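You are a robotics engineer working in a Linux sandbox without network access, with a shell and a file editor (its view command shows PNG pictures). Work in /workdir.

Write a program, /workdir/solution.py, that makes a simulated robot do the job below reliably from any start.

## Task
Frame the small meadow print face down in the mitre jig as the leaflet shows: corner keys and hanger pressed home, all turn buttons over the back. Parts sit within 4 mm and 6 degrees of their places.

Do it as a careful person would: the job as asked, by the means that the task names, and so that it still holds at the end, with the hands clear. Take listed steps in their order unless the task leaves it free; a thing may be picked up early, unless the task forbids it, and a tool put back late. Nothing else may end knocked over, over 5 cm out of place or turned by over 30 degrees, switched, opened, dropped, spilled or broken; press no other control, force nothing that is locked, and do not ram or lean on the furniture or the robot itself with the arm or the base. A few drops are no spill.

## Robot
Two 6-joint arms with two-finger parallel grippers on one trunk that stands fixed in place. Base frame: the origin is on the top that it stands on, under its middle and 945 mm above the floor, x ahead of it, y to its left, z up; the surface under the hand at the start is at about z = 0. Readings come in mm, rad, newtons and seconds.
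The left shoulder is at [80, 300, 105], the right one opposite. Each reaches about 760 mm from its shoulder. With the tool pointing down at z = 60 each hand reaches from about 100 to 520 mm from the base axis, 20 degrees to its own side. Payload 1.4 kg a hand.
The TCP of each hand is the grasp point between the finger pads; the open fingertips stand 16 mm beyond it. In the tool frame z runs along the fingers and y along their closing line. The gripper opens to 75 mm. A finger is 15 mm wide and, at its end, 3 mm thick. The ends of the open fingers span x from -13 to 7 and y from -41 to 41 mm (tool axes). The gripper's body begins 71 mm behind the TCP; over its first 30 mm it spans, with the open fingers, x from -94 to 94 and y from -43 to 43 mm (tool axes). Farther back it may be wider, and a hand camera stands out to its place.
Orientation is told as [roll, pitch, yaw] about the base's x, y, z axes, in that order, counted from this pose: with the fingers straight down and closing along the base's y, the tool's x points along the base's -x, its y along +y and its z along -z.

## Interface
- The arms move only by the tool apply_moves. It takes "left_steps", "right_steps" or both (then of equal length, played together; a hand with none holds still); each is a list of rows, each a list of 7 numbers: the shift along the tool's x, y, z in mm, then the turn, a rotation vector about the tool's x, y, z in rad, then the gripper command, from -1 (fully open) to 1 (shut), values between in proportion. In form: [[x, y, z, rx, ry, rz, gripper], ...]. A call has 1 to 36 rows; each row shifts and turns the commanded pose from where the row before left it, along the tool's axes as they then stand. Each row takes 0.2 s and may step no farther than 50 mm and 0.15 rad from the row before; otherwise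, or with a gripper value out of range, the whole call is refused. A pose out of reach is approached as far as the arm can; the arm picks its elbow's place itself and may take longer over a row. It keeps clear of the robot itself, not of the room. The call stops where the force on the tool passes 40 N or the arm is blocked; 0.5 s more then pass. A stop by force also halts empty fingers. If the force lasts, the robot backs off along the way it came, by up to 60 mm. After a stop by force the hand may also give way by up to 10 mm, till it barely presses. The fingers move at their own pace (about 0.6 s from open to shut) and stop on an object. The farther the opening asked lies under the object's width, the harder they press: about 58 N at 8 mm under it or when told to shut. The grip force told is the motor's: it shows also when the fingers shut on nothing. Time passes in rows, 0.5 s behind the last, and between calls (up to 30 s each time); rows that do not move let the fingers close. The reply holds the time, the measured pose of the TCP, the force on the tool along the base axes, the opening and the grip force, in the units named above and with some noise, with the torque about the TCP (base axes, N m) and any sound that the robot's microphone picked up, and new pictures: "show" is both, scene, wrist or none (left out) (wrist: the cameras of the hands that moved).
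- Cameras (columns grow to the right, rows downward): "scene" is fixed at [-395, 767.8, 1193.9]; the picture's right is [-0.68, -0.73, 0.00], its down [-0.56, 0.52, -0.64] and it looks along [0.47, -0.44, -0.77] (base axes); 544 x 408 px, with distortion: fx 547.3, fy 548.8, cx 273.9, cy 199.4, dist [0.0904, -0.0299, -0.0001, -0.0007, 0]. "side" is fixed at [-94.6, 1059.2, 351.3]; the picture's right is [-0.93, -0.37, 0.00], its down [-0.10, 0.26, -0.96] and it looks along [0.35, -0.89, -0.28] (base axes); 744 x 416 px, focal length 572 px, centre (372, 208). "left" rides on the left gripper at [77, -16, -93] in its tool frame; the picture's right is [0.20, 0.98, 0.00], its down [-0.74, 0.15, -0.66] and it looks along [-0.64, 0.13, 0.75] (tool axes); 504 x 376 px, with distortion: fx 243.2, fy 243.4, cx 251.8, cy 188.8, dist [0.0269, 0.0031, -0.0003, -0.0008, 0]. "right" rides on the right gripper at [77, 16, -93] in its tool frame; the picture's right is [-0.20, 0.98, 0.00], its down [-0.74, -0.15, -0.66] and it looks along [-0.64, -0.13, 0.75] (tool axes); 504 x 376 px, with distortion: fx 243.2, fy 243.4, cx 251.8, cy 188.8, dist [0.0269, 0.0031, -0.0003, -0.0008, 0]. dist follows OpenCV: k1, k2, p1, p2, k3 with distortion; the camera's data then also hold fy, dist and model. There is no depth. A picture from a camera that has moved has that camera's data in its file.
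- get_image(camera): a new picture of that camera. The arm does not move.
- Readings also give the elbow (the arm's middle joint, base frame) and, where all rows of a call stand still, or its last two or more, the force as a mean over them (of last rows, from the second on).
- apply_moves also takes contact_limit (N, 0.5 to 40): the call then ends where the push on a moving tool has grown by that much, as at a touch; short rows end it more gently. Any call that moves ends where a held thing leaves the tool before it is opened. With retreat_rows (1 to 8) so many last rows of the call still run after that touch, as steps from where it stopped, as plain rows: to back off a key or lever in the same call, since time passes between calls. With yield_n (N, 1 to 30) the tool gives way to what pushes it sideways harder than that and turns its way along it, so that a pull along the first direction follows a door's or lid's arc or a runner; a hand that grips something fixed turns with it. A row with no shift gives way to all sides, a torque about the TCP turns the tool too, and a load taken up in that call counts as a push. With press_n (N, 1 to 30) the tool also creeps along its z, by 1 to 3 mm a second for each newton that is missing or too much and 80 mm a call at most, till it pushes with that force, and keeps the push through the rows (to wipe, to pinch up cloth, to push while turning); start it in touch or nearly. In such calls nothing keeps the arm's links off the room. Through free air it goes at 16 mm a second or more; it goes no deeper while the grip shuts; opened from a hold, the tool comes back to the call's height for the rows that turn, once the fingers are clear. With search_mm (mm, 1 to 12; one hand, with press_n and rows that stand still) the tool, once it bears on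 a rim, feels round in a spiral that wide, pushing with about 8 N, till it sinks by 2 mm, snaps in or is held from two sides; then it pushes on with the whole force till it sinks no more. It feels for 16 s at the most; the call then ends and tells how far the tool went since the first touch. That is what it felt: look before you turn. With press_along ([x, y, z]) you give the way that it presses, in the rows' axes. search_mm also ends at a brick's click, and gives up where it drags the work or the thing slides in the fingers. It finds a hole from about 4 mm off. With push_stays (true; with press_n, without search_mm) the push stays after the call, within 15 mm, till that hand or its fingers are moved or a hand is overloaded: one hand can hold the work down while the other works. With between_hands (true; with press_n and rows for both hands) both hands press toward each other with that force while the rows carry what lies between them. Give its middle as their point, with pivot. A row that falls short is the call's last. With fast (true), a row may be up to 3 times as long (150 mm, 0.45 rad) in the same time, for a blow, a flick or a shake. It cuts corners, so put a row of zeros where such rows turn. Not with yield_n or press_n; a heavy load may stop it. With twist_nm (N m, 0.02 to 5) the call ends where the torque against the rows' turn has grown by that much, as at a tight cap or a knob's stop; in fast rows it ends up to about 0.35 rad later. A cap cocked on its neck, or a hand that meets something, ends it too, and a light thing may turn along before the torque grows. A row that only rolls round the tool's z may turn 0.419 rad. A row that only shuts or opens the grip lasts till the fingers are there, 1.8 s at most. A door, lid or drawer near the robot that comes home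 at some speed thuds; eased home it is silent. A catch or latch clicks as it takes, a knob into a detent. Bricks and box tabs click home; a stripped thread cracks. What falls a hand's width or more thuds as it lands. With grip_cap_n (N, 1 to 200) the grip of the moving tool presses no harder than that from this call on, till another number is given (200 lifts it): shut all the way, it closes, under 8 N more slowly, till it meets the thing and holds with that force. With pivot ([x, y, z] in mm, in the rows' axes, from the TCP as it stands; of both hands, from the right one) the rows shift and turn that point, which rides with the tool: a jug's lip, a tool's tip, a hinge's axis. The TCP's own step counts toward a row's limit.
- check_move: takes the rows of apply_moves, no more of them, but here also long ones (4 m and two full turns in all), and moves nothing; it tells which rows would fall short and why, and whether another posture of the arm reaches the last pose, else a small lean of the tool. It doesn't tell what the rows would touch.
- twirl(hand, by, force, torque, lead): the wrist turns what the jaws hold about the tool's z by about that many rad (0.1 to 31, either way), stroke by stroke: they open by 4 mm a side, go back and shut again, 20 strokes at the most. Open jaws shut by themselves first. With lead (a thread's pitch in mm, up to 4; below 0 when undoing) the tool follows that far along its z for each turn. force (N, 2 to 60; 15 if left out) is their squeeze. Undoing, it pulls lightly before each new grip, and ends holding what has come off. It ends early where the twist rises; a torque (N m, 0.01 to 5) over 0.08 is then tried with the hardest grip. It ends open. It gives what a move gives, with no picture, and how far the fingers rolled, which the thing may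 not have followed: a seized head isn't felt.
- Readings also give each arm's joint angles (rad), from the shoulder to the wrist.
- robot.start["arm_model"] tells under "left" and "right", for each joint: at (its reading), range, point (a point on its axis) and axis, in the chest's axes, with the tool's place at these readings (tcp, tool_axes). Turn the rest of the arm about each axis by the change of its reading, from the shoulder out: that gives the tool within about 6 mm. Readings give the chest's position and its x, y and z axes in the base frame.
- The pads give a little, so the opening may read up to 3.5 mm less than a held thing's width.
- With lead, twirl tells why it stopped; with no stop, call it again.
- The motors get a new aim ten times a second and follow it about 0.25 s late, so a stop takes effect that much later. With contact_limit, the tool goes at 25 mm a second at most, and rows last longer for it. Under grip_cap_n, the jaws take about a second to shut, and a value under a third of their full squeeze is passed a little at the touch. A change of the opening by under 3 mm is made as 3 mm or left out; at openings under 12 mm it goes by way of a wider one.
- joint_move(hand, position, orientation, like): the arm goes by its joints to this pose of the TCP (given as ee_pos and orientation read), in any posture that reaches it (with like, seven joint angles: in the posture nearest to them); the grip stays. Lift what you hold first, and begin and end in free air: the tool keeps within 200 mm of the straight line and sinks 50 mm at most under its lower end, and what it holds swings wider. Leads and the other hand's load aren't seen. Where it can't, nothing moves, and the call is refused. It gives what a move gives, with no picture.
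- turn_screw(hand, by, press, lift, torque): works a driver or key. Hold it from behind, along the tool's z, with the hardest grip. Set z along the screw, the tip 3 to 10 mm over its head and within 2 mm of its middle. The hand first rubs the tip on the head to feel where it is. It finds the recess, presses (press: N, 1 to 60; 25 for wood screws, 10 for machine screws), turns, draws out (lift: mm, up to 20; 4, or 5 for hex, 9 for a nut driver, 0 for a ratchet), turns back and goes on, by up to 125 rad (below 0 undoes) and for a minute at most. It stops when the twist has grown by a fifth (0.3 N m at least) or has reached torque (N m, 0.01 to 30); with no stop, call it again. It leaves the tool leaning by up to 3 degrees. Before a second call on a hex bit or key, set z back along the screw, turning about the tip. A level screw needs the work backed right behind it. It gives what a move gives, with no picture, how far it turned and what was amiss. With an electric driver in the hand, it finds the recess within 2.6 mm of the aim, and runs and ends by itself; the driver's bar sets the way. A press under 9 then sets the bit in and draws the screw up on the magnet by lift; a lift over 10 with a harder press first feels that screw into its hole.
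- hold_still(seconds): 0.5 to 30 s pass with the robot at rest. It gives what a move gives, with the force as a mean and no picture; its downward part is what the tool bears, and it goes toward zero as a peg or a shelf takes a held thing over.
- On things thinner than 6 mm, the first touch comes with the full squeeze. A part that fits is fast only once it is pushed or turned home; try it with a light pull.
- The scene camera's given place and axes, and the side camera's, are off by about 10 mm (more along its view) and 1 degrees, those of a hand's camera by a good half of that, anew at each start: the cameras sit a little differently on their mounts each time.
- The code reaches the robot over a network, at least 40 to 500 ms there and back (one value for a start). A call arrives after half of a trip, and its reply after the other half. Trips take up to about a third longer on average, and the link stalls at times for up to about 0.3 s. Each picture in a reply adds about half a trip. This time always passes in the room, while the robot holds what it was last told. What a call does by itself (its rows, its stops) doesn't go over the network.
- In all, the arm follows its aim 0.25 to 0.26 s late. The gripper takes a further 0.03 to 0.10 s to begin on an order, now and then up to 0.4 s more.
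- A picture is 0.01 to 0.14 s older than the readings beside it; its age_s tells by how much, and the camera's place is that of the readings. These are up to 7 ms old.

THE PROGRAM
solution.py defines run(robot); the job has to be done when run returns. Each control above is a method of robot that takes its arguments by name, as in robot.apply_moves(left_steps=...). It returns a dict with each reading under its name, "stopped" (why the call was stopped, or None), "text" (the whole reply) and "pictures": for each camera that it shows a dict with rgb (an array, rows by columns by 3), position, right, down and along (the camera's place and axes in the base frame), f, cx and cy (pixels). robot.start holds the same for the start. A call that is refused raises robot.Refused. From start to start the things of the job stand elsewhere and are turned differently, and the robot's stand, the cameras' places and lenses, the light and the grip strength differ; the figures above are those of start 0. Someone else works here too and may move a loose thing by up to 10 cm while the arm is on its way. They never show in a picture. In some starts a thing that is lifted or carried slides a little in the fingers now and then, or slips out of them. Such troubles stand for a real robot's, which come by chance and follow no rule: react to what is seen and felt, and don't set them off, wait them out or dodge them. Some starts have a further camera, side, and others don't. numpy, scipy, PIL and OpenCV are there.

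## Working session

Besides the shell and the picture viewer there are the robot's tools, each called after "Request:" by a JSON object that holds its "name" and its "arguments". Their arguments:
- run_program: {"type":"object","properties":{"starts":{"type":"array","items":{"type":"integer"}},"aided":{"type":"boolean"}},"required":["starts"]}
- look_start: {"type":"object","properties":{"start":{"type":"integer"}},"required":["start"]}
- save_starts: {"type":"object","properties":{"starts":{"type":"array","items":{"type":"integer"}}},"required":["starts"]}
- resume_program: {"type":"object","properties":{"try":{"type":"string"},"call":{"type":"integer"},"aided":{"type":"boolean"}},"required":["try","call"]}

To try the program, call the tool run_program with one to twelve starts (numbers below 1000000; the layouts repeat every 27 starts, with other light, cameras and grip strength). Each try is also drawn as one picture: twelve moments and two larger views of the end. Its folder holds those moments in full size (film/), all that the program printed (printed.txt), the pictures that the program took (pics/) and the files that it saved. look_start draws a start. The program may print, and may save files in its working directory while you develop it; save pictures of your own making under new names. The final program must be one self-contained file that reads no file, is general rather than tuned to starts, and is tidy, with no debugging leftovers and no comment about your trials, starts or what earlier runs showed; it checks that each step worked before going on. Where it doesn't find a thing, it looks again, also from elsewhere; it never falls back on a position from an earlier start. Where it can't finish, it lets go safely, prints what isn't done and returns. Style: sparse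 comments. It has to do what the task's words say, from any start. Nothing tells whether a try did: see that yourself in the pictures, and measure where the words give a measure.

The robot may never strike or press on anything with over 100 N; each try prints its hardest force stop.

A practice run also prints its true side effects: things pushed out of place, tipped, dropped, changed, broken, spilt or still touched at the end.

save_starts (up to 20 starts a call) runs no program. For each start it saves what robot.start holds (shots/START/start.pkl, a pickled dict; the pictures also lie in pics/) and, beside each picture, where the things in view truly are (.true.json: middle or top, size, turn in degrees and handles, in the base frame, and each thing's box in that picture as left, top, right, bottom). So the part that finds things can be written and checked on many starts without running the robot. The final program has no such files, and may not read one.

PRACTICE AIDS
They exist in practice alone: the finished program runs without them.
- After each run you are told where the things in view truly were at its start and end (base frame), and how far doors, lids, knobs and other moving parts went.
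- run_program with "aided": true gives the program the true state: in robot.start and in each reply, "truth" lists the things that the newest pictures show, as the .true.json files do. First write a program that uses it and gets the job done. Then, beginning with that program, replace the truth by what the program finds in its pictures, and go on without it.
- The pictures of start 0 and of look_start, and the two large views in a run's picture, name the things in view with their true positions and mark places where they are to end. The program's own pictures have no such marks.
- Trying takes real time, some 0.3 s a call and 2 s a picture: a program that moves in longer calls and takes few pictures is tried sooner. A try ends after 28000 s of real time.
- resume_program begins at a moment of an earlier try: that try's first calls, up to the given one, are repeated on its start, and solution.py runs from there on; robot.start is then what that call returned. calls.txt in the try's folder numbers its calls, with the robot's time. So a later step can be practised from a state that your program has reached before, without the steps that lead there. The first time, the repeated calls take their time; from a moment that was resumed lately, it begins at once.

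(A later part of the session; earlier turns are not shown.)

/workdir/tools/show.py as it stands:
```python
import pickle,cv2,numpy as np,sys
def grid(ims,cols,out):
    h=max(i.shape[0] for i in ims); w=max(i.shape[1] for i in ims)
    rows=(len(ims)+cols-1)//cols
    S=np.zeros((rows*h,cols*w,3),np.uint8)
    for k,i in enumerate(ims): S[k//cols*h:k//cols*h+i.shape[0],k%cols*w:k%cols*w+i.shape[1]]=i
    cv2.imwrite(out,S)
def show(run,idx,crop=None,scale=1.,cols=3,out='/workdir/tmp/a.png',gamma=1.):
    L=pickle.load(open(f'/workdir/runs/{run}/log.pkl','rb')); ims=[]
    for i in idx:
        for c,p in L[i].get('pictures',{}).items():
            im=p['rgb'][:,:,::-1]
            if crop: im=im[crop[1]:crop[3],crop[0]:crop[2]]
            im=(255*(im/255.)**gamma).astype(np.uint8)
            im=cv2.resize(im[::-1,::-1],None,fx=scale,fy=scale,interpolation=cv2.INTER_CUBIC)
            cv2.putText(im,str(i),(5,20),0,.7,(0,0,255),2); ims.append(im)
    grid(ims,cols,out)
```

```bash
cd /workdir && cat tools/lib.py; echo ------; cat tools/fake.py; ls dev tmp | head -80; for s in 1 2 3 4 5 7; do echo == $s; ls runs/024_start$s | head -30 | tr '\n' ' '; wc -l runs/024_start$s/log.txt; done
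```

```text
import glob,pickle,sys,json,time
sys.path[:0]=['/workdir/tools']
for _f in sorted(glob.glob('/workdir/src/[a-y]_*.py')): exec(compile(open(_f).read(),_f,'exec'))
np.set_printoptions(precision=2, suppress=True, linewidth=170)
from show import grid
def overlay(pic,items=(),scale=2,gamma=.8,box=None,flip=True,rgb=None,text=''):
    src=np.clip(pic.im if rgb is None else rgb,0,255)
    im=cv2.resize((255*(src[:,:,::-1]/255)**gamma).astype(np.uint8),None,fx=scale,fy=scale,interpolation=cv2.INTER_CUBIC)
    for shape,T in items:
        uv=shape.outline(pic,inv(pic.T)@T,gap=3/scale*1.5)[1] if isinstance(shape,Shape) else pic.pixels(app(T,shape))[0]
        for u in (uv+.5)*scale-.5:
            if 0<=u[0]<im.shape[1]-1 and 0<=u[1]<im.shape[0]-1: im[int(u[1]+.5),int(u[0]+.5)]=(0,255,0)
    if box is not None:
        if len(box)==2:
            c=pic.pixels(np.array([box[0]],float))[0][0]; h=box[1]; c=np.clip(c,h,pic.size-h); box=[c[0]-h,c[1]-h,c[0]+h,c[1]+h]
        b=(np.array(box)*scale).astype(int); im=im[b[1]:b[3],b[0]:b[2]]
    im=np.ascontiguousarray(im[::-1,::-1] if flip else im)
    if text: cv2.putText(im,str(text),(4,18),0,.6,(0,0,255),2)
    return im
def mapview(pic):
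    m=pic.maps; return (m['blue'][...,None]*[0,0,255]+m['yellow'][...,None]*[255,255,0]+m['wood'][...,None]*[200,0,0]+m['finger'][...,None]*[0,110,0]+pic.hidden[...,None]*[40,40,40]).astype(np.float32)
def qof(r,c): return joints_for(1 if c=='left' else -1,pose(r[c+'_ee_pos'],Rotation.from_euler('xyz',r[c+'_orientation']).as_matrix()@DOWN))
def oldpics(run,cal='006_start4'):
    xs,Jg,mounts,_=pickle.load(open('/workdir/tmp/cal.pkl','rb'))[cal]; L=pickle.load(open(f'/workdir/runs/{run}/log.pkl','rb')); out={}
    for i,r in enumerate(L):
        for c,d in r.get('pictures',{}).items():
            sd=1 if c=='left' else -1; q=qof(r,c)
            out[i]=Picture(d,mounts[sd],r[c+'_opening'],Calibration(sd,xs[sd]).pose(q,np.clip((q-qof(L[i-1],c))/.002,-1,1))@mounts[sd])
    return out,Jg
def rectify(pic,T,x0,x1,y0,y1,res,gamma=.7,ticks=5):
    X,Y=np.meshgrid(np.arange(x0,x1,res),np.arange(y1,y0,-res)); uv=pic.pixels(app(T,np.stack([X,Y,0*X],-1)))[0].astype(np.float32)
    im=cv2.remap(pic.im,uv[...,0],uv[...,1],cv2.INTER_CUBIC); im=(255*(np.clip(im[:,:,::-1],0,255)/255)**gamma).astype(np.uint8)
    if ticks:
        for x in np.arange(np.ceil(x0/ticks)*ticks,x1,ticks):
            for y in np.arange(np.ceil(y0/ticks)*ticks,y1,ticks): cv2.circle(im,(int((x-x0)/res+.5),int((y1-y)/res+.5)),2 if x==0 or y==0 else 1,(0,255,0),-1)
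    return im
def shapefit(make,P,names,views,reaches=(4,3,2,2),slack=(3,3,3,2,2,2),sig=2.):
    """views: [pics,T]; make(P) must keep its edges in order."""
    P=np.array(P,float); sig=np.ones(len(P))*sig
    for reach in reaches:
        S=make(P); dE=[(make(P+e*.01).edges-S.edges)/.01 for e in np.eye(len(P))]; A=np.diag(1/sig**2); B=np.zeros(len(P)); al=[]
        for v in views:
            v[1]=Fit(v[0],S,v[1],slack,(reach,reach)).T; T=v[1]; Js=[];Jp=[];R=[]
            for pic in v[0]:
                C=inv(pic.T)@T; X,uv,N,k=S.outline(pic,C,2.); k=S.kinds[k]
                if not len(X): continue
                ok,at=find_edges(pic,uv,N,k,reach); X,N,at=X[ok],N[ok],at[ok]
                a=S.edges[:,0]; d=S.edges[:,1]-a; t=np.clip(((X[:,None]-a)*d).sum(2)/(d*d).sum(1),0,1); i=norm(a+t[...,None]*d-X[:,None],axis=2).argmin(1); t=t[np.arange(len(i)),i][:,None]
                f=lambda C,X:((pic.project(app(C,X))-at)*N).sum(1); r=f(C,X); R.append(r)
                Jp.append(np.stack([(f(C@twist(e*1e-4),X)-r)/1e-4 for e in np.eye(6)],1)); Js.append(np.stack([(f(C,X+.01*(D[i,0]*(1-t)+D[i,1]*t))-r)/.01 for D in dE],1))
            if not R: continue
            r=np.concatenate(R); w=np.sqrt(1/(1+(r/(reach/4))**2))[:,None]; Jp=np.vstack(Jp)*w; Js=np.vstack(Js)*w; s=np.r_[slack[:3],rad(slack[3:])]+1e-6
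            Hp=Jp.T@Jp+np.diag(1/s**2); K=Js.T@Jp@np.linalg.inv(Hp); A+=Js.T@Js-K@Jp.T@Js; B+=Js.T@(r*w[:,0])-K@Jp.T@(r*w[:,0]); al.append(r)
        P=P-np.linalg.solve(A,B); al=np.concatenate(al)
    print(len(al),'med',np.median(abs(al)).round(3),dict(zip(names.split(),P.round(2).tolist())),'sd',np.sqrt(np.diag(np.linalg.inv(A))).round(2))
    return P
def rundir(run):
    import os
    return f'/workdir/runs/{run}' if os.path.isdir(f'/workdir/runs/{run}') else sorted(glob.glob(f'/workdir/runs/{run}*'))[0]
def loadpics(run):
    run=rundir(run); out={}
    class Lazy(dict):
        def __getitem__(s,i):
            n,side,d,m,o,T,q,way=dict.__getitem__(s,i); d=dict(d); d['rgb']=cv2.imdecode(d['rgb'],1); p=Picture(d,m,o,T); p.side,p.q,p.way,p.data=side,q,way,d; return p
    out=Lazy()
    with open(run+'/pics.pkl','rb') as f:
        while True:
            try: x=pickle.load(f); out[x[0]]=x
            except EOFError: return out
def loadjob(run,k=-1):
    p=sorted(glob.glob(rundir(run)+'/ck_*.pkl'),key=lambda p:float(p.split('ck_')[1][:-4]))[k]
    u=pickle.Unpickler(open(p,'rb')); u.persistent_load=lambda k:KINDS[k[1]] if isinstance(k,tuple) else globals().get(k); return u.load()[0]
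def sheet(run,idx,scale=.8,cols=4,gamma=.8,out='/workdir/tmp/a.png'):
    P=loadpics(run); grid([overlay(P[i],scale=scale,gamma=gamma,text=i) for i in idx if i in P],cols,out)
def truth(start):
    out=[]
    for f in glob.glob(f'/workdir/shots/{start if start<30 else start%27}/pics/*.true.json'):
        t=json.load(open(f))
        for x in (t if isinstance(t,list) else t['things']):
            k=x.get('centre')
            if not any(y['name']==x['name'] and y.get('centre')==k for y in out): out.append(x)
    return out
def rehide(p,job):
    a=job.left if p.side>0 else job.right
    for x in job.arms: x.load=None
    p.hide(a.balls(p.q)[-14:]); return p
def near_truth(t,start):
    c=app(t.T,(np.mean(t.kind.extent[:2]),0,0)); b=min((x for x in truth(start) if 'size' in x),key=lambda x:norm(np.array(x['centre'][:2])-c[:2]))
    return b['name'],(c[:2]-b['centre'][:2]).round(1),round(wrap(yaw_of(t.T)-b['yaw']),1)
class _Keep: pass
say=lambda *a:None
tw=lambda T: (untwist(T)*[1,1,1,57.3,57.3,57.3]).round(2)
checkpoint=say
def edgeview(p,shape,T,reach,box,scale=4,gamma=.6):
    X,uv,N,k=shape.outline(p,inv(p.T)@T); ok,at=find_edges(p,uv,N,shape.kinds[k],reach)
    im=overlay(p,[],scale=scale,gamma=gamma,flip=False)
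    for u,a,o in zip(uv,at,ok):
        u=((u+.5)*scale).astype(int); a=((a+.5)*scale).astype(int)
        cv2.circle(im,tuple(u),1,(0,255,0) if o else (255,0,255),-1)
        if o: cv2.line(im,tuple(u),tuple(a),(0,0,255),1)
    b=np.array(box)*scale
    return np.ascontiguousarray(im[b[1]:b[3],b[0]:b[2]][::-1,::-1])
------
class Fake:
    """Ideal robot for checking the planning code offline."""
    class Refused(Exception): pass
    def __init__(s,start=4):
        s.start=pickle.load(open(f'/workdir/shots/{start}/start.pkl','rb')); s.r=dict(s.start); s.n=0
        s.T={c:pose(s.start[c+'_ee_pos'],Rotation.from_euler('xyz',s.start[c+'_orientation']).as_matrix()@DOWN) for c in('left','right')}
    def rep(s):
        for c,T in s.T.items(): s.r[c+'_ee_pos']=T[:3,3].tolist(); s.r[c+'_orientation']=Rotation.from_matrix(T[:3,:3]@DOWN).as_euler('xyz').tolist()
        return dict(s.r)
    def apply_moves(s,**k):
        for c in s.T:
            for row in k.get(c+'_steps',[]):
                assert norm(row[:3])<=50 and norm(row[3:6])<=.15; s.T[c]=s.T[c]@twist(row[:6]); s.n+=1; s.r[c+'_opening']=(1-row[6])*37.5
        return s.rep()
    def joint_move(s,**k): return s.rep()
    def get_image(s,camera): return s.rep()
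dev:
base.py
e1.py
e2.py
e3.py
e4.py
full.py
jigcal.py
kincal.py
kincal2.py
kincal3.py
vis0.py
x1.py
x2.py
x3.py
x4.py
x5.py
x6.py

tmp:
D.pkl
M4.pkl
V.pkl
a.png
b.png
cal.pkl
ep_left.pkl
ep_right.pkl
fing.py
fing2.py
fing3.py
fr.py
jigcal.pkl
o.png
s1.py
s2.py
sc0.png
sc1.png
sc2.png
sd0.png
seat.py
t.py
t1.py
t2.py
t3.py
t4.py
t5.py
t6.py
v.py
== 1
calls.txt ck_118.7.pkl ck_386.3.pkl film film.png log.txt pics pics.pkl printed.txt solution.py 175 runs/024_start1/log.txt
== 2
calls.txt ck_1074.7.pkl ck_1111.6.pkl ck_116.2.pkl ck_1309.8.pkl ck_413.1.pkl ck_689.7.pkl ck_728.3.pkl ck_805.6.pkl ck_879.4.pkl ck_961.7.pkl film film.png log.txt pics pics.pkl printed.txt solution.py 411 runs/024_start2/log.txt
== 3
calls.txt ck_128.6.pkl film film.png log.txt pics pics.pkl printed.txt solution.py 28 runs/024_start3/log.txt
== 4
calls.txt ck_123.5.pkl ck_409.1.pkl film film.png log.txt pics pics.pkl printed.txt solution.py 104 runs/024_start4/log.txt
== 5
calls.txt ck_118.3.pkl ck_518.9.pkl film film.png log.txt pics pics.pkl printed.txt solution.py 181 runs/024_start5/log.txt
== 7
calls.txt ck_114.2.pkl ck_423.1.pkl film film.png log.txt pics pics.pkl printed.txt solution.py 149 runs/024_start7/log.txt
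```

```bash
cd /workdir && cut -c1-190 runs/024_start2/log.txt | grep -v -e anchor -e 'push ' -e settled | head -330
```

```text
[70 p20] CHECKPOINT calibrate t 116.2
[86 p25] plan short [251.   128.52   0.  ] 4.1 right 1 [ 300.39 -183.97   12.  ] -0.13 True
[89 p26] refit 0.98 182 [ 0.44 -0.54 -0.26  0.08  0.12 -0.01]
[97 p26] grip 23.0 [ 0.05  0.51 -1.24 -0.5  -0.29  0.49]
[101 p27] hold 0.73 104 [ 0.01 -0.08  0.37  0.06 -0.32  0.13]
[103 p27] offset [-1.03  0.62 -0.9   0.   -0.09 -0.01] [2.9 1.6 1. ]
[104 p27] offset [-0.96  0.45 -2.64 -0.22  0.39  0.02] [-1.7  0.7  0.3]
[110 p27] offset [ 0.88  0.18 -0.81  0.1  -0.15  0.09] [-0.8 -1.3 -0.7]
[113 p27] offset [-0.44  0.13  0.3  -0.04 -0.02  0.16] [2.2 1.4 0. ]
[114 p27] offset [ 0.84  0.82 -0.33  0.18 -0.39  0.25] [-0.1 -0.5  2.7]
[122 p29] refit 0.82 297 [ 0.16  0.09 -0.05 -0.11  0.04  0.31]
[122 p29] plan long [314.19 234.81   0.  ] 12.65 left 0 [300.7  -46.47  17.1 ] -0.13 False
[125 p30] refit 0.95 248 [ 0.29 -1.39 -0.27 -0.02  0.19 -0.1 ]
[129 p30] grip 23.2 [ 0.33  0.14  0.24 -0.1   0.52  0.18]
[135 p31] hold 0.89 160 [-0.5  -0.02  0.79  0.06  0.02  0.17]
[137 p31] offset [-0.29  1.11  0.6   0.01  0.01  0.12] [ 1.6 -1.2 -0.7]
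[138 p31] offset [-0.26  1.33  1.06  0.01 -0.05  0.15] [ 5.3 -6.3  3.7]
[140 p31] plan long [300.44 -45.14  17.1 ] 2.68 right 0 [374.61 -84.63  12.  ] 89.87 True
[144 p32] refit 0.98 252 [-1.04  1.1  -0.55 -0.07  0.26 -0.08]
[147 p32] grip 23.2 [ 0.05  0.23 -0.69  0.15  0.33 -0.13]
[151 p33] hold 0.97 169 [-1.65 -0.03 -0.3  -0.03 -0.15 -0.2 ]
[152 p33] offset [ 0.34  1.04  1.41  0.12 -0.09 -0.07] [0.  0.7 0.1]
[153 p33] offset [ 0.78  0.09  2.29  0.07 -0.09  0.05] [0.8 1.  1.2]
[154 p33] offset [ 0.8  -0.29 -1.93  0.11 -0.07 -0.2 ] [ 5.1  4.2 -1.2]
[155 p33] offset [ 0.04 -0.38 -0.22  0.05 -0.07 -0.  ] [ 4.6  3.2 -0.5]
[156 p33] offset [ 0.93 -0.27  2.49 -0.59 -0.55  0.05] [0.1 0.8 1.1]
[157 p33] offset [ 1.52 -0.3   0.05 -0.58 -0.75  0.07] [-0.1  0.   0.5]
[165 p35] refit 0.89 452 [-0.14  0.01  0.19  0.15  0.55 -0.14]
[165 p35] plan long [398.75 441.21   0.  ] 3.08 left 0 [226.61 -84.3   12.  ] -90.13 True
[168 p36] refit 0.98 250 [ 2.36 -1.03  0.35  0.02  0.19  0.46]
[174 p36] grip 23.2 [ 0.29  0.54 -0.55 -0.27 -0.2  -0.31]
[179 p37] hold 0.93 171 [ 0.01  0.09 -1.47  0.06 -0.05  0.  ]
[182 p37] offset [-0.55  0.01 -1.38  0.05 -0.22 -0.14] [ 0.   1.9 -0.3]
[183 p37] offset [-0.53 -0.38  0.51 -0.1   0.07 -0.01] [ 0.3 -0.4  0.9]
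[188 p37] offset [ 0.04  0.63 -0.15 -0.04  0.26  0.1 ] [ 0.7  1.  -0.5]
[190 p37] offset [ 0.11  0.17  1.47  0.1  -0.2   0.11] [ 2.  -4.7  0.7]
[191 p37] offset [ 1.05  0.54  0.3  -0.04 -0.3  -0.18] [-0.4  0.4 -0.1]
[199 p39] refit 0.93 482 [-0.    0.25  0.07  0.16  0.05 -0.14]
[199 p39] plan short [357.84 307.78   0.  ] 12.78 left 0 [300.7  -46.47  17.1 ] -105.13 False
[202 p40] refit 0.97 264 [-0.69 -0.52  0.53 -0.01  0.29 -0.05]
[211 p40] grip 23.0 [-0.21  0.22 -1.68  0.05 -0.54 -0.01]
[215 p41] hold 0.81 108 [-0.67  0.15  0.55 -0.02 -0.19 -0.03]
[216 p41] offset [-0.47  0.63  0.54 -0.05  0.08  0.07] [ 4.4 -4.6  0.1]
[217 p41] offset [-0.74  0.45  1.73  0.04  0.    0.16] [ 0.8 -0.6  0.5]
[219 p41] plan short [301.32 -45.87  17.1 ] 2.83 right 5 [300.83  15.03  12.  ] 179.87 True
[223 p42] refit 0.95 186 [-0.75 -2.17 -0.02 -0.05 -0.28  0.02]
[232 p42] grip 23.0 [-0.58 -0.1   0.02  0.08 -0.34 -0.51]
[236 p43] hold 0.86 114 [-0.95 -0.06 -2.06 -0.07 -0.86  0.  ]
[238 p43] offset [ 1.17  0.16 -1.96  0.18 -0.06  0.14] [ 0.4 -0.2  0.1]
[239 p43] offset [ 1.43  0.85  0.36  0.19 -0.25  0.01] [0.2 1.2 0.4]
[241 p43] offset [-0.27  0.32 -0.44 -0.01 -0.05  0.11] [ 5.4  5.7 -0.4]
[244 p43] offset [ 0.3  -0.    0.2  -0.17  0.05 -0.15] [ 3.5  3.4 -0.5]
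[245 p43] offset [ 0.47  0.32  0.9  -0.14  0.04 -0.24] [-1.8 -1.7 -0.5]
[246 p43] offset [-0.34 -1.02  0.76 -0.51  0.19  0.01] [-0.9 -0.3  0.8]
[254 p45] refit 0.92 280 [-1.02 -0.21  0.49  0.54 -0.33  0.19]
[255 p45] CHECKPOINT lay_mouldings t 413.1
[270 p50] plan key [ 247.94 -453.2     0.  ] 4.74 right 6 [375.43  15.47  28.  ] 134.87 True
[273 p51] refit 1.0 34 [-2.   -0.76 -0.19 -0.15  0.04 -1.27]
[276 p52] refit 1.0 38 [ 1.43 -0.67 -0.41 -0.18  0.03  0.45]
[280 p52] grip 18.6 [ 0.18  0.31  1.8  -0.02  0.48  0.16]
[284 p53] hold 1.0 16 [-0.83  0.01 -0.29  0.    0.19  0.  ]
[284 p53] slot 1.0 50 [-0.31 -0.35  0.03  0.    0.   -1.18]
[299 p53] offset [-0.04 -0.41  0.43  0.04 -0.16  0.15] [0.8 1.8 0. ]
[300 p53] offset [-0.03 -2.51  4.88 -0.78 -0.17  0.11] [6.  3.8 5. ]
[301 p53] offset [ 0.08 -2.53  4.41 -0.96 -0.23  0.15] [1.8 1.6 4.6]
[302 p53] offset [ 0.07 -2.6   4.24 -0.96 -0.23  0.12] [-2.  -1.7  3.8]
[309 p53] offset [-0.11 -2.51  4.61 -1.97 -0.23  0.12] [-7.7 -7.4 -0.3]
[312 p54] hold 1.0 16 [-0.24  0.01 -0.28  0.01  0.14  0.01]
[312 p54] slot 1.0 53 [-0.   -0.16  0.03  0.    0.   -0.49]
[327 p54] offset [-0.24  1.2  -0.5   0.54 -0.07 -0.57] [4.  3.  1.8]
[328 p54] offset [-0.75 -0.74 -2.9   0.15 -0.02  0.29] [-0.8 -1.1 -0.2]
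[328 p54] offset [-0.75 -0.74 -2.9   0.15 -0.02  0.29] [-0.8 -1.1 -0.2]
[328 p54] offset [-0.75 -0.74 -2.9   0.15 -0.02  0.29] [-0.8 -1.1 -0.2]
[337 p54] ODD apply_moves {} {'heard': 'snap'}
[339 p54] plan key [ 111.8  -183.01    0.  ] 5.73 right 9 [ 374.99 -184.73   28.  ] -135.13 True
[342 p55] refit 1.0 28 [-0.27  0.71  0.17 -0.07 -0.03 -0.61]
[345 p56] refit 0.98 41 [ 0.22 -0.44  0.01 -0.11  0.02  0.06]
[350 p56] grip 18.6 [ 0.44  0.35 -0.06 -0.39 -1.06 -0.12]
[354 p57] hold 1.0 22 [-0.32 -0.   -0.19  0.    0.27  0.  ]
[354 p57] slot 1.0 53 [-0.02  0.26  0.    0.    0.    0.84]
[369 p57] offset [-0.25 -0.23  0.02 -0.24  0.53 -1.44] [2.4 1.7 0.6]
[370 p57] offset [-0.76  0.16 -2.07 -0.    0.26 -0.34] [-0.3 -0.8  2. ]
[370 p57] offset [-0.76  0.16 -2.07 -0.    0.26 -0.34] [-0.3 -0.8  2. ]
[370 p57] offset [-0.76  0.16 -2.07 -0.    0.26 -0.34] [-0.3 -0.8  2. ]
[378 p57] ODD apply_moves {} {'heard': 'snap'}
[380 p57] plan key [ 392.18 -236.77    0.  ] 6.71 right 6 [226.23  15.8   28.  ] -135.13 True
[383 p58] refit 1.0 32 [-1.04  0.1  -0.36 -0.17  0.07  0.75]
[386 p59] refit 1.0 42 [ 0.11  0.23 -0.19 -0.18  0.05 -0.81]
[392 p59] grip 18.6 [ 0.55 -0.02 -0.1   0.31  0.17  0.53]
[396 p60] hold 1.0 17 [-0.67  0.02 -0.26  0.    0.22 -0.  ]
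[396 p60] slot 0.88 43 [ 0.1   0.29  0.01  0.    0.   -0.56]
[406 p60] offset [-0.02  0.24  0.35  0.49  0.26  0.53] [-0.2 -0.2  1. ]
[407 p60] offset [ 0.09 -0.11 -1.78 -0.15  0.12  0.3 ] [-0.6  0.1  2.7]
[407 p60] offset [ 0.09 -0.11 -1.78 -0.15  0.12  0.3 ] [-0.6  0.1  2.7]
[407 p60] offset [ 0.09 -0.11 -1.78 -0.15  0.12  0.3 ] [-0.6  0.1  2.7]
[414 p60] ODD apply_moves {} {'heard': 'snap'}
[416 p60] plan key [ 334.9 -471.1    0. ] 19.87 right 8 [ 300.49 -139.47   17.1 ] 89.87 False
[421 p61] refit 1.0 40 [-0.23 -0.48 -0.52 -0.1   0.06 -0.41]
[424 p62] refit 1.0 39 [-0.44 -1.07 -0.74 -0.02  0.04 -0.15]
[428 p62] grip 18.6 [-0.73  0.01  0.32 -0.07 -0.21  0.  ]
[432 p63] hold 0.76 16 [ 0.99 -0.11 -0.45 -0.01 -0.01 -0.  ]
[433 p63] offset [-0.04 -1.23  0.28  0.03  0.17 -0.09] [-1.6  0.7  2.1]
[434 p63] offset [ 0.28 -0.92  1.12  0.06  0.02 -0.  ] [1.3 1.2 1.4]
[436 p63] plan key [ 301.41 -139.19   17.1 ] 3.37 right 5 [ 225.79 -184.4    28.  ] 134.87 True
[439 p64] refit 0.9 36 [-0.36 -0.52  0.29  0.02  0.04  0.7 ]
[442 p65] refit 1.0 39 [ 0.   -0.15  0.08 -0.15  0.03 -0.06]
[446 p65] grip 18.8 [ 0.46 -0.76  1.55  0.31  0.81 -0.18]
[450 p66] hold 1.0 13 [-0.82 -0.01 -0.14 -0.    0.2  -0.  ]
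[450 p66] slot 1.0 49 [-0.43  0.18  0.01  0.    0.    0.7 ]
[454 p66] offset [ 0.22  0.09 -0.2  -0.3   0.01 -0.52] [2.  2.  0.8]
[455 p66] offset [-0.55 -0.78 -2.73 -0.03 -0.01 -0.04] [0.1 0.5 1.6]
[455 p66] offset [-0.55 -0.78 -2.73 -0.03 -0.01 -0.04] [0.1 0.5 1.6]
[455 p66] offset [-0.55 -0.78 -2.73 -0.03 -0.01 -0.04] [0.1 0.5 1.6]
[464 p66] ODD apply_moves {} {'heard': 'snap'}
[467 p66] CHECKPOINT set_keys t 689.7
[467 p66] draw glazing 8 {3: 4.0, 4: 4.533333333333333, 8: 3.25, 9: 3.783333333333333, 12: np.float64(3.2508830099758352), 13: 3.575, 14: 4.108333333333333}
[470 p67] racked 0.88 102 [-0.22  0.24 -1.2   0.1  -0.08 -0.03]
[474 p67] grip 1.1 [ 0.21  0.04  0.81 -0.03 -0.11 -0.15]
[476 p67] handover 30.97 [361.94 -78.71 219.04]
[486 p67] taken 1.1 1.1 [-0.78 -0.37  0.86 -0.75  0.72  0.11] [-0.5  1.3 -0.7] [0.4 0.8 1.9]
[489 p67] CHECKPOINT handed glazing t 728.3
[495 p68] sheet 0.97 178 [-0.17 -0.05 -0.83  0.25  0.01  0.54]
[498 p69] sheet 0.95 223 [ 0.28  0.08  0.37 -0.   -0.1  -0.06]
[506 p70] sheet 0.95 172 [-0.67 -0.07  0.18 -0.14 -0.08 -0.08]
[506 p70] edge [-64.43  62.56] [-83.58 -85.06] [8.7  8.24] [-0.9  1.3 -0.4]
[508 p70] ramp 19.05 [ 0.23 -1.41 -0.17  0.6  -0.13 -0.26] [28.7  69.07 29.54 28.89 46.34 49.12]
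[512 p71] bare 1 41 [0.04 0.24 0.73 0.74 0.88 0.97]
[512 p71] draw mount 13 {4: 4.533333333333333, 9: 3.783333333333333, 13: np.float64(3.6423423729139603), 14: 4.108333333333333}
[515 p72] racked 0.85 163 [-0.15  0.11 -0.9   0.16  0.41 -0.03]
[519 p72] grip 0.9 [ 0.16  0.24  0.62  0.04 -0.33 -0.27]
[521 p72] handover 31.45 [365.67 -82.74 232.34]
[532 p72] taken 1.1 0.9 [-1.07 -1.1   0.82 -0.86  0.69  0.09] [-2.2  2.1  0.8] [ 0.8 -0.8  1. ]
[535 p72] CHECKPOINT handed mount t 805.6
[541 p73] sheet 0.92 287 [-0.92 -0.16  0.9   0.24  0.02  0.47]
[544 p74] sheet 0.97 323 [ 0.01 -0.04  0.34 -0.02 -0.21 -0.03]
[554 p75] sheet 0.98 320 [ 0.37 -0.25 -0.09 -0.1   0.04 -0.  ]
[554 p75] edge [-63.28  63.71] [-83.68 -85.1 ] [11.24 10.06] [ 0.4 -0.3  1. ]
[556 p75] ramp 19.23 [-0.17  1.46 -1.28  0.4  -0.05 -0.39] [28.79 73.39 27.66 29.04 50.6  47.17]
[560 p76] bare 2 41 [0.02 0.09 0.75 0.77 0.94 0.98]
[560 p76] draw print 7 {3: np.float64(4.75968681212834), 4: 4.533333333333333, 7: np.float64(2.820765930728124), 8: 3.25, 9: 3.783333333333333, 12: np.float64(3.089665790153141), 13: 3.575, 
[563 p77] racked 0.95 118 [-0.13  0.17  0.26  0.2   0.42 -0.01]
[567 p77] grip 0.9 [ 0.14  0.09 -0.82  0.11  0.03 -0.13]
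[569 p77] handover 31.38 [323.55 -86.13 228.65]
[578 p77] taken 0.9 0.9 [-0.    0.09  0.67 -0.87  0.38  0.13] [-1.5 -1.   2.7] [ 2.6 -1.5  1.1]
[581 p77] CHECKPOINT handed print t 879.4
[587 p78] sheet 0.96 219 [-0.34  0.76  0.92  0.15  0.02  0.31]
[590 p79] sheet 0.96 169 [-0.48 -0.03  0.54 -0.04 -0.02 -0.05]
[604 p80] sheet 0.98 169 [ 0.33  0.14 -0.5  -0.08 -0.02  0.07]
[604 p80] edge [-63.06  63.94] [-83.56 -84.08] [12.68 12.3 ] [-0.9  0.8  0.9]
[606 p80] ramp 20.63 [ 0.8   0.8   1.23 -0.09  0.15 -0.06] [26.88 70.4  26.35 26.92 47.4  45.61]
[610 p81] bare 1 43 [0.11 0.18 0.8  0.82 0.96 0.97]
[610 p81] draw foam 8 {4: 4.533333333333333, 8: 3.25, 9: 3.783333333333333, 13: 3.575, 14: 4.108333333333333}
[613 p82] racked 0.98 115 [-0.34  0.36 -1.02 -0.05  0.07 -0.05]
[618 p82] grip 3.6 [-0.78 -0.17 -0.18  0.28 -0.53  0.2 ]
[620 p82] handover 31.32 [345.39 -71.4  247.79]
[630 p82] taken 3.6 3.6 [-0.12 -0.01  0.27 -0.01  0.05  0.13] [-0.5 -3.   0.7] [ 2.  -0.5  2.1]
[633 p82] CHECKPOINT handed foam t 961.7
[638 p83] sheet 0.99 183 [-0.45 -0.02  0.21  0.    0.    0.3 ]
[641 p84] sheet 0.97 166 [-0.28 -0.28  0.75  0.1   0.03  0.08]
[653 p85] sheet 0.95 166 [-0.22  0.39 -0.27 -0.01  0.02 -0.1 ]
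[653 p85] edge [-64.88  62.11] [-83.58 -84.67] [14.45 13.95] [-1.8 -0.2  1.1]
[655 p85] ramp 19.46 [ 0.47  1.67  0.76  0.13  0.32 -0.01] [27.84 72.35 26.29 27.81 49.45 45.67]
[659 p86] bare 21 24 [0. 0. 0. 0. 0. 0.]
[663 p86] rubbed [ 0.86 -1.8  -1.09 -0.53  0.13  0.06] [2.8 1.  4.3]
[667 p87] bare 17 25 [0. 0. 0. 0. 0. 0.]
[670 p87] rubbed [ 1.3  -1.39  2.88 -0.42  0.17 -0.06] [2.1 1.3 3.4]
[674 p88] bare 0 41 [0.19 0.44 0.72 0.76 0.95 0.96]
[674 p88] draw back 9 {9: 3.783333333333333, 14: 4.108333333333333}
[677 p89] racked 1.0 99 [-0.27  0.24 -1.37  0.06 -0.06 -0.04]
[686 p89] grip 2.1 [-0.97  0.31  0.12  0.43 -0.11  0.22]
[688 p89] handover 31.39 [370.77 -90.41 230.87]
[698 p89] taken 2.1 2.1 [-0.51 -0.79  0.28 -0.61  0.07 -0.  ] [-2.1  2.8  0. ] [2.5 1.5 1.1]
[701 p89] CHECKPOINT handed back t 1074.7
[706 p90] sheet 0.95 141 [-3.68 -3.58 -0.14  0.14  0.18  3.32]
[709 p91] sheet 0.95 172 [-0.59  0.05  0.23  0.15 -0.04  0.29]
[720 p92] sheet 0.94 166 [-0.35 -2.18  0.76  0.76  0.11  0.04]
[720 p92] edge [-64.23  62.76] [-86.05 -86.66] [18.85 17.95] [-1.   1.4  1.1]
[722 p92] ramp 15.65 [-1.49 -0.16 -1.52  0.19 -0.   -0.1 ] [38.28 76.87 28.33 38.2  54.31 48.11]
[726 p93] post 0.94 30 [ 0.71 -2.56  0.    0.    0.    0.  ]
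[727 p93] CHECKPOINT lay_sheets t 1111.6
[730 p94] button 0.98 47 [ 0.84 -0.18  0.01  0.    0.   -0.41]
[735 p94] tab right 1.9 -0.41 90.0 [-0.12  0.06  0.58  0.    0.29 -0.04] [-0.2  0.1  3.7]
[736 p94] turned 1.9 [ 0.64 -0.6  -0.12  0.26 -0.73  0.18] [4.1 1.7 0. ]
[741 p95] button 0.98 47 [ 0.64 -0.09 -0.03  0.    0.   90.59]
[745 p96] button 0.86 31 [-0.44  0.    0.06  0.    0.   -0.54]
[750 p96] tab left 1.9 -0.54 82.5 [-0.57  0.2   0.1   0.18 -0.34  0.23] [ 3.5 -5.6  0.6]
[751 p96] turned 1.7 [-1.14  1.    0.73  0.22 -0.09  0.18] [-0.9  2.  -0.1]
[757 p97] button 0.95 39 [-0.1  -1.17  0.05  0.    0.   82.5 ]
[762 p97] tab right 1.9 82.49 90.0 [-0.19  0.28 -0.39 -0.01  0.34  0.27] [0.1 0.1 3. ]
[763 p97] turned 1.9 [-0.29 -0.88 -0.42 -0.26  0.44  0.32] [-4.7 -1.9 -0.3]
[768 p98] button 0.95 39 [-0.38 -0.94  0.04  0.    0.   90.22]
[772 p99] button 0.89 34 [-1.8  -0.15  0.14  0.    0.    0.12]
[777 p99] tab left 1.7 0.12 90.0 [ 0.04  0.39  0.02 -0.01  0.07  0.09] [-2.1  2.   0.1]
[778 p99] turned 1.7 [-0.79  0.9   0.03 -0.09 -0.18 -0.  ] [-2.9  4.1 -0.1]
[784 p100] button 0.93 38 [-0.94 -1.18  0.05  0.    0.   90.22]
[788 p101] button 0.96 46 [ 1.12 -0.45  0.04  0.    0.    0.3 ]
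[796 p101] tab left 1.9 0.3 90.0 [-0.63  0.76  0.5  -0.07 -0.23  0.12] [-2.1  3.5  0.5]
[797 p101] turned 1.9 [-0.58 -0.86  0.09  0.08 -0.35  0.48] [ 0.7  0.7 -0.7]
[803 p102] button 1.0 49 [ 0.98 -0.3  -0.03  0.    0.   89.42]
[807 p103] button 0.96 48 [ 0.16 -0.7  -0.01  0.    0.    0.43]
[815 p103] tab left 1.7 0.43 90.0 [-1.38  0.13 -1.53 -0.23 -0.6  -0.13] [ 2.8 -6.   0.6]
[816 p103] turned 1.7 [-2.14  0.17 -1.21  0.5  -0.4   0.45] [ 1.4 -4.5  2.2]
[822 p104] button 1.0 49 [ 0.26 -0.32 -0.05  0.    0.   89.26]
[825 p105] button 0.95 39 [-0.22  0.36 -0.    0.    0.    0.56]
[831 p105] tab right 1.7 0.56 90.0 [ 0.63 -0.3  -1.22  0.32  0.02  0.18] [ 3.1  3.6 -0.3]
[832 p105] turned 1.7 [ 0.34 -1.34 -1.09 -0.77 -0.38  0.36] [2.6 4.6 0.9]
[838 p106] button 1.0 49 [-0.61  0.57  0.02  0.    0.   89.66]
[839 p106] CHECKPOINT turn_buttons t 1309.8
[839 p106] plan hanger [ 127.01 -525.71    0.  ] 2.57 right 0 [322.61 -84.52  34.  ] -0.13 True
[842 p107] refit 0.97 98 [-1.81  2.27  1.16  0.01 -0.64 -0.58]
[845 p108] refit 0.98 83 [-0.32  0.44  1.03 -0.04 -0.63  0.11]
[852 p108] grip 16.5 [-0.42  0.23 -2.35 -1.48  0.32  0.2 ]
[857 p109] hold 0.96 69 [ 0.34 -0.28 -0.25  0.02  0.46  0.64]
[857 p109] post 1.0 32 [-0.92 -0.53  0.    0.    0.    0.  ]
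[872 p109] offset [-0.38 -1.8  -1.5  -1.41  1.31 -0.7 ] [ 4.9  2.9 -0.3]
[873 p109] offset [2.32 0.51 6.25 0.47 0.4  0.15] [1.4 1.4 4.1]
[874 p109] offset [ 2.56  0.27  5.93  0.9  -0.03 -0.07] [ 0.4 -1.5  5.9]
[875 p109] offset [ 2.66  0.4   5.95  1.14 -0.05 -0.25] [-1.1  0.9  5.9]
[875 p109] offset [ 2.66  0.4   5.95  1.14 -0.05 -0.25] [-1.1  0.9  5.9]
[878 p110] hold 0.92 65 [-0.11 -0.11 -0.16  0.01 -0.35 -1.04]
[878 p110] post 1.0 32 [-0.52 -0.81  0.    0.    0.    0.  ]
[891 p110] offset [ 0.13 -0.03 -0.92 -0.27  0.11 -0.17] [ 1.2  0.3 -1. ]
[892 p110] offset [ 2.92  0.68  5.64  0.3  -0.18 -0.21] [ 2.9  2.  10.8]
[893 p110] offset [ 2.82  0.89  5.63  1.07 -0.2  -0.21] [-0.8  0.   7.2]
[894 p110] offset [ 2.93  0.83  5.64  1.24 -0.2  -0.21] [0.  0.6 6.2]
[894 p110] offset [ 2.93  0.83  5.64  1.24 -0.2  -0.21] [0.  0.6 6.2]
[897 p111] hold 0.89 63 [ 0.07  0.    0.07  0.    0.   -0.12]
[897 p111] post 1.0 32 [-0.83 -0.93  0.    0.    0.    0.  ]
[912 p111] offset [ 0.14 -0.92  0.36  0.67  0.38 -0.1 ] [0.7 1.2 0. ]
[913 p111] offset [ 1.39 -0.29  1.32  0.5   0.49 -0.28] [0.2 1.3 7.5]
[913 p111] offset [ 1.39 -0.29  1.32  0.5   0.49 -0.28] [0.2 1.3 7.5]
[915 p111] ODD apply_moves {} {'heard': 'snap'}
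[916 p111] offset [ 1.63 -0.28  0.14  0.55  0.37 -0.26] [1.3 1.  9.3]
[924 p113] refit 0.96 206 [ 2.61 -0.53 -0.85  0.85 -1.3   0.82]
[924 p113] hanger [ 2.61 -0.53 -0.85  0.85 -1.3   0.82]
[948 p115] refit 0.99 186 [-0.72  3.29  0.37  0.74 -0.22 -0.07]
[948 p115] hanger False [ 1.83  2.74 -0.45  1.6  -1.51  0.76]
[948 p115] plan hanger [323.62 -82.71  33.55] 2.57 right 0 [322.61 -84.52  34.  ] -0.13 True
[951 p116] refit 1.0 101 [-0.49  0.2   0.3  -0.09  0.16 -0.05]
[954 p117] refit 1.0 106 [-0.72  0.44  1.18 -0.   -0.45 -0.22]
[958 p117] grip 16.7 [ 0.49 -0.34  0.18 -0.23  0.14  0.13]
[959 p117] ODD apply_moves {} {'stopped': 'stopped in row 5 (right hand): the held thing left the tool; the commanded pose is now the measured one', 'stopped in row 5 (right hand)': 'the hel
[959 p117] leaving
[959 p117] Traceback (most recent call last):
  File "solution.py", line 1939, in body
    getattr(job, name)(); job.done.append(name); checkpoint(job, name)
    ~~~~~~~~~~~~~~~~~~^^
  File "solution.py", line 1846, in mount_hanger
    self.bring('hanger', 1, self.jig @ shift(POST_AT, 0, DEPTH), self.press_hanger)
    ~~~~~~~~~~^^^^^^^^^^^^^^^^^^^^^^^^^^^^^^^^^^^^^^^^^^^^^^^^^^^^^^^^^^^^^^^^^^^^^
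  File "solution.py", line 1457, in bring
    if self.pick(arm, thing, thing.kind.grasps[i][1]):
       ~~~~~~~~~^^^^^^^^^^^^^^^^^^^^^^^^^^^^^^^^^^^^^
  File "solution.py", line 1379, in pick
    arm.lift(65)
    ~~~~~~~~^^^^
  File "solution.py", line 780, in lift
    return self.follow(self.line(first, step) + self.line(self.above(self.T, height), step, first))
           ~~~~~~~~~~~^^^^^^^^^^^^^^^^^^^^^^^^^^^^^^^^^^^^^^^^^^^^^^^^^^^^^^^^^^^^^^^^^^^^^^^^^^^^^
  File "solution.py", line 718, in follow
    reply = self.send(aims + aims[-1:], **options)
  File "solution.py", line 700, in send
    raise Short(f"the {self.name} arm was stopped: {reply['stopped'] or 'out of reach'}")
<run_path>.Short: the right arm was stopped: stopped in row 5 (right hand): the held thing left the tool; the commanded pose is now the measured one

[964 p117] Traceback (most recent call last):
  File "solution.py", line 1928, in dev_run
    try: body(job)
         ~~~~^^^^^
  File "solution.py", line 1939, in body
    getattr(job, name)(); job.done.append(name); checkpoint(job, name)
    ~~~~~~~~~~~~~~~~~~^^
  File "solution.py", line 1846, in mount_hanger
    self.bring('hanger', 1, self.jig @ shift(POST_AT, 0, DEPTH), self.press_hanger)
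    ~~~~~~~~~~^^^^^^^^^^^^^^^^^^^^^^^^^^^^^^^^^^^^^^^^^^^^^^^^^^^^^^^^^^^^^^^^^^^^^
  File "solution.py", line 1457, in bring
    if self.pick(arm, thing, thing.kind.grasps[i][1]):
       ~~~~~~~~~^^^^^^^^^^^^^^^^^^^^^^^^^^^^^^^^^^^^^
  File "solution.py", line 1379, in pick
    arm.lift(65)
    ~~~~~~~~^^^^
  File "solution.py", line 780, in lift
    return self.follow(self.line(first, step) + self.line(self.above(self.T, height), step, first))
           ~~~~~~~~~~~^^^^^^^^^^^^^^^^^^^^^^^^^^^^^^^^^^^^^^^^^^^^^^^^^^^^^^^^^^^^^^^^^^^^^^^^^^^^^
  File "solution.py", line 718, in follow
    reply = self.send(aims + aims[-1:], **options)
  File "solution.py", line 700, in send
    raise Short(f"the {self.name} arm was stopped: {reply['stopped'] or 'out of reach'}")
<run_path>.Short: the right arm was stopped: stopped in row 5 (right hand): the held thing left the tool; the commanded pose is now the measured one

[964 p117] END real 1878.3 cpu 74.02
```

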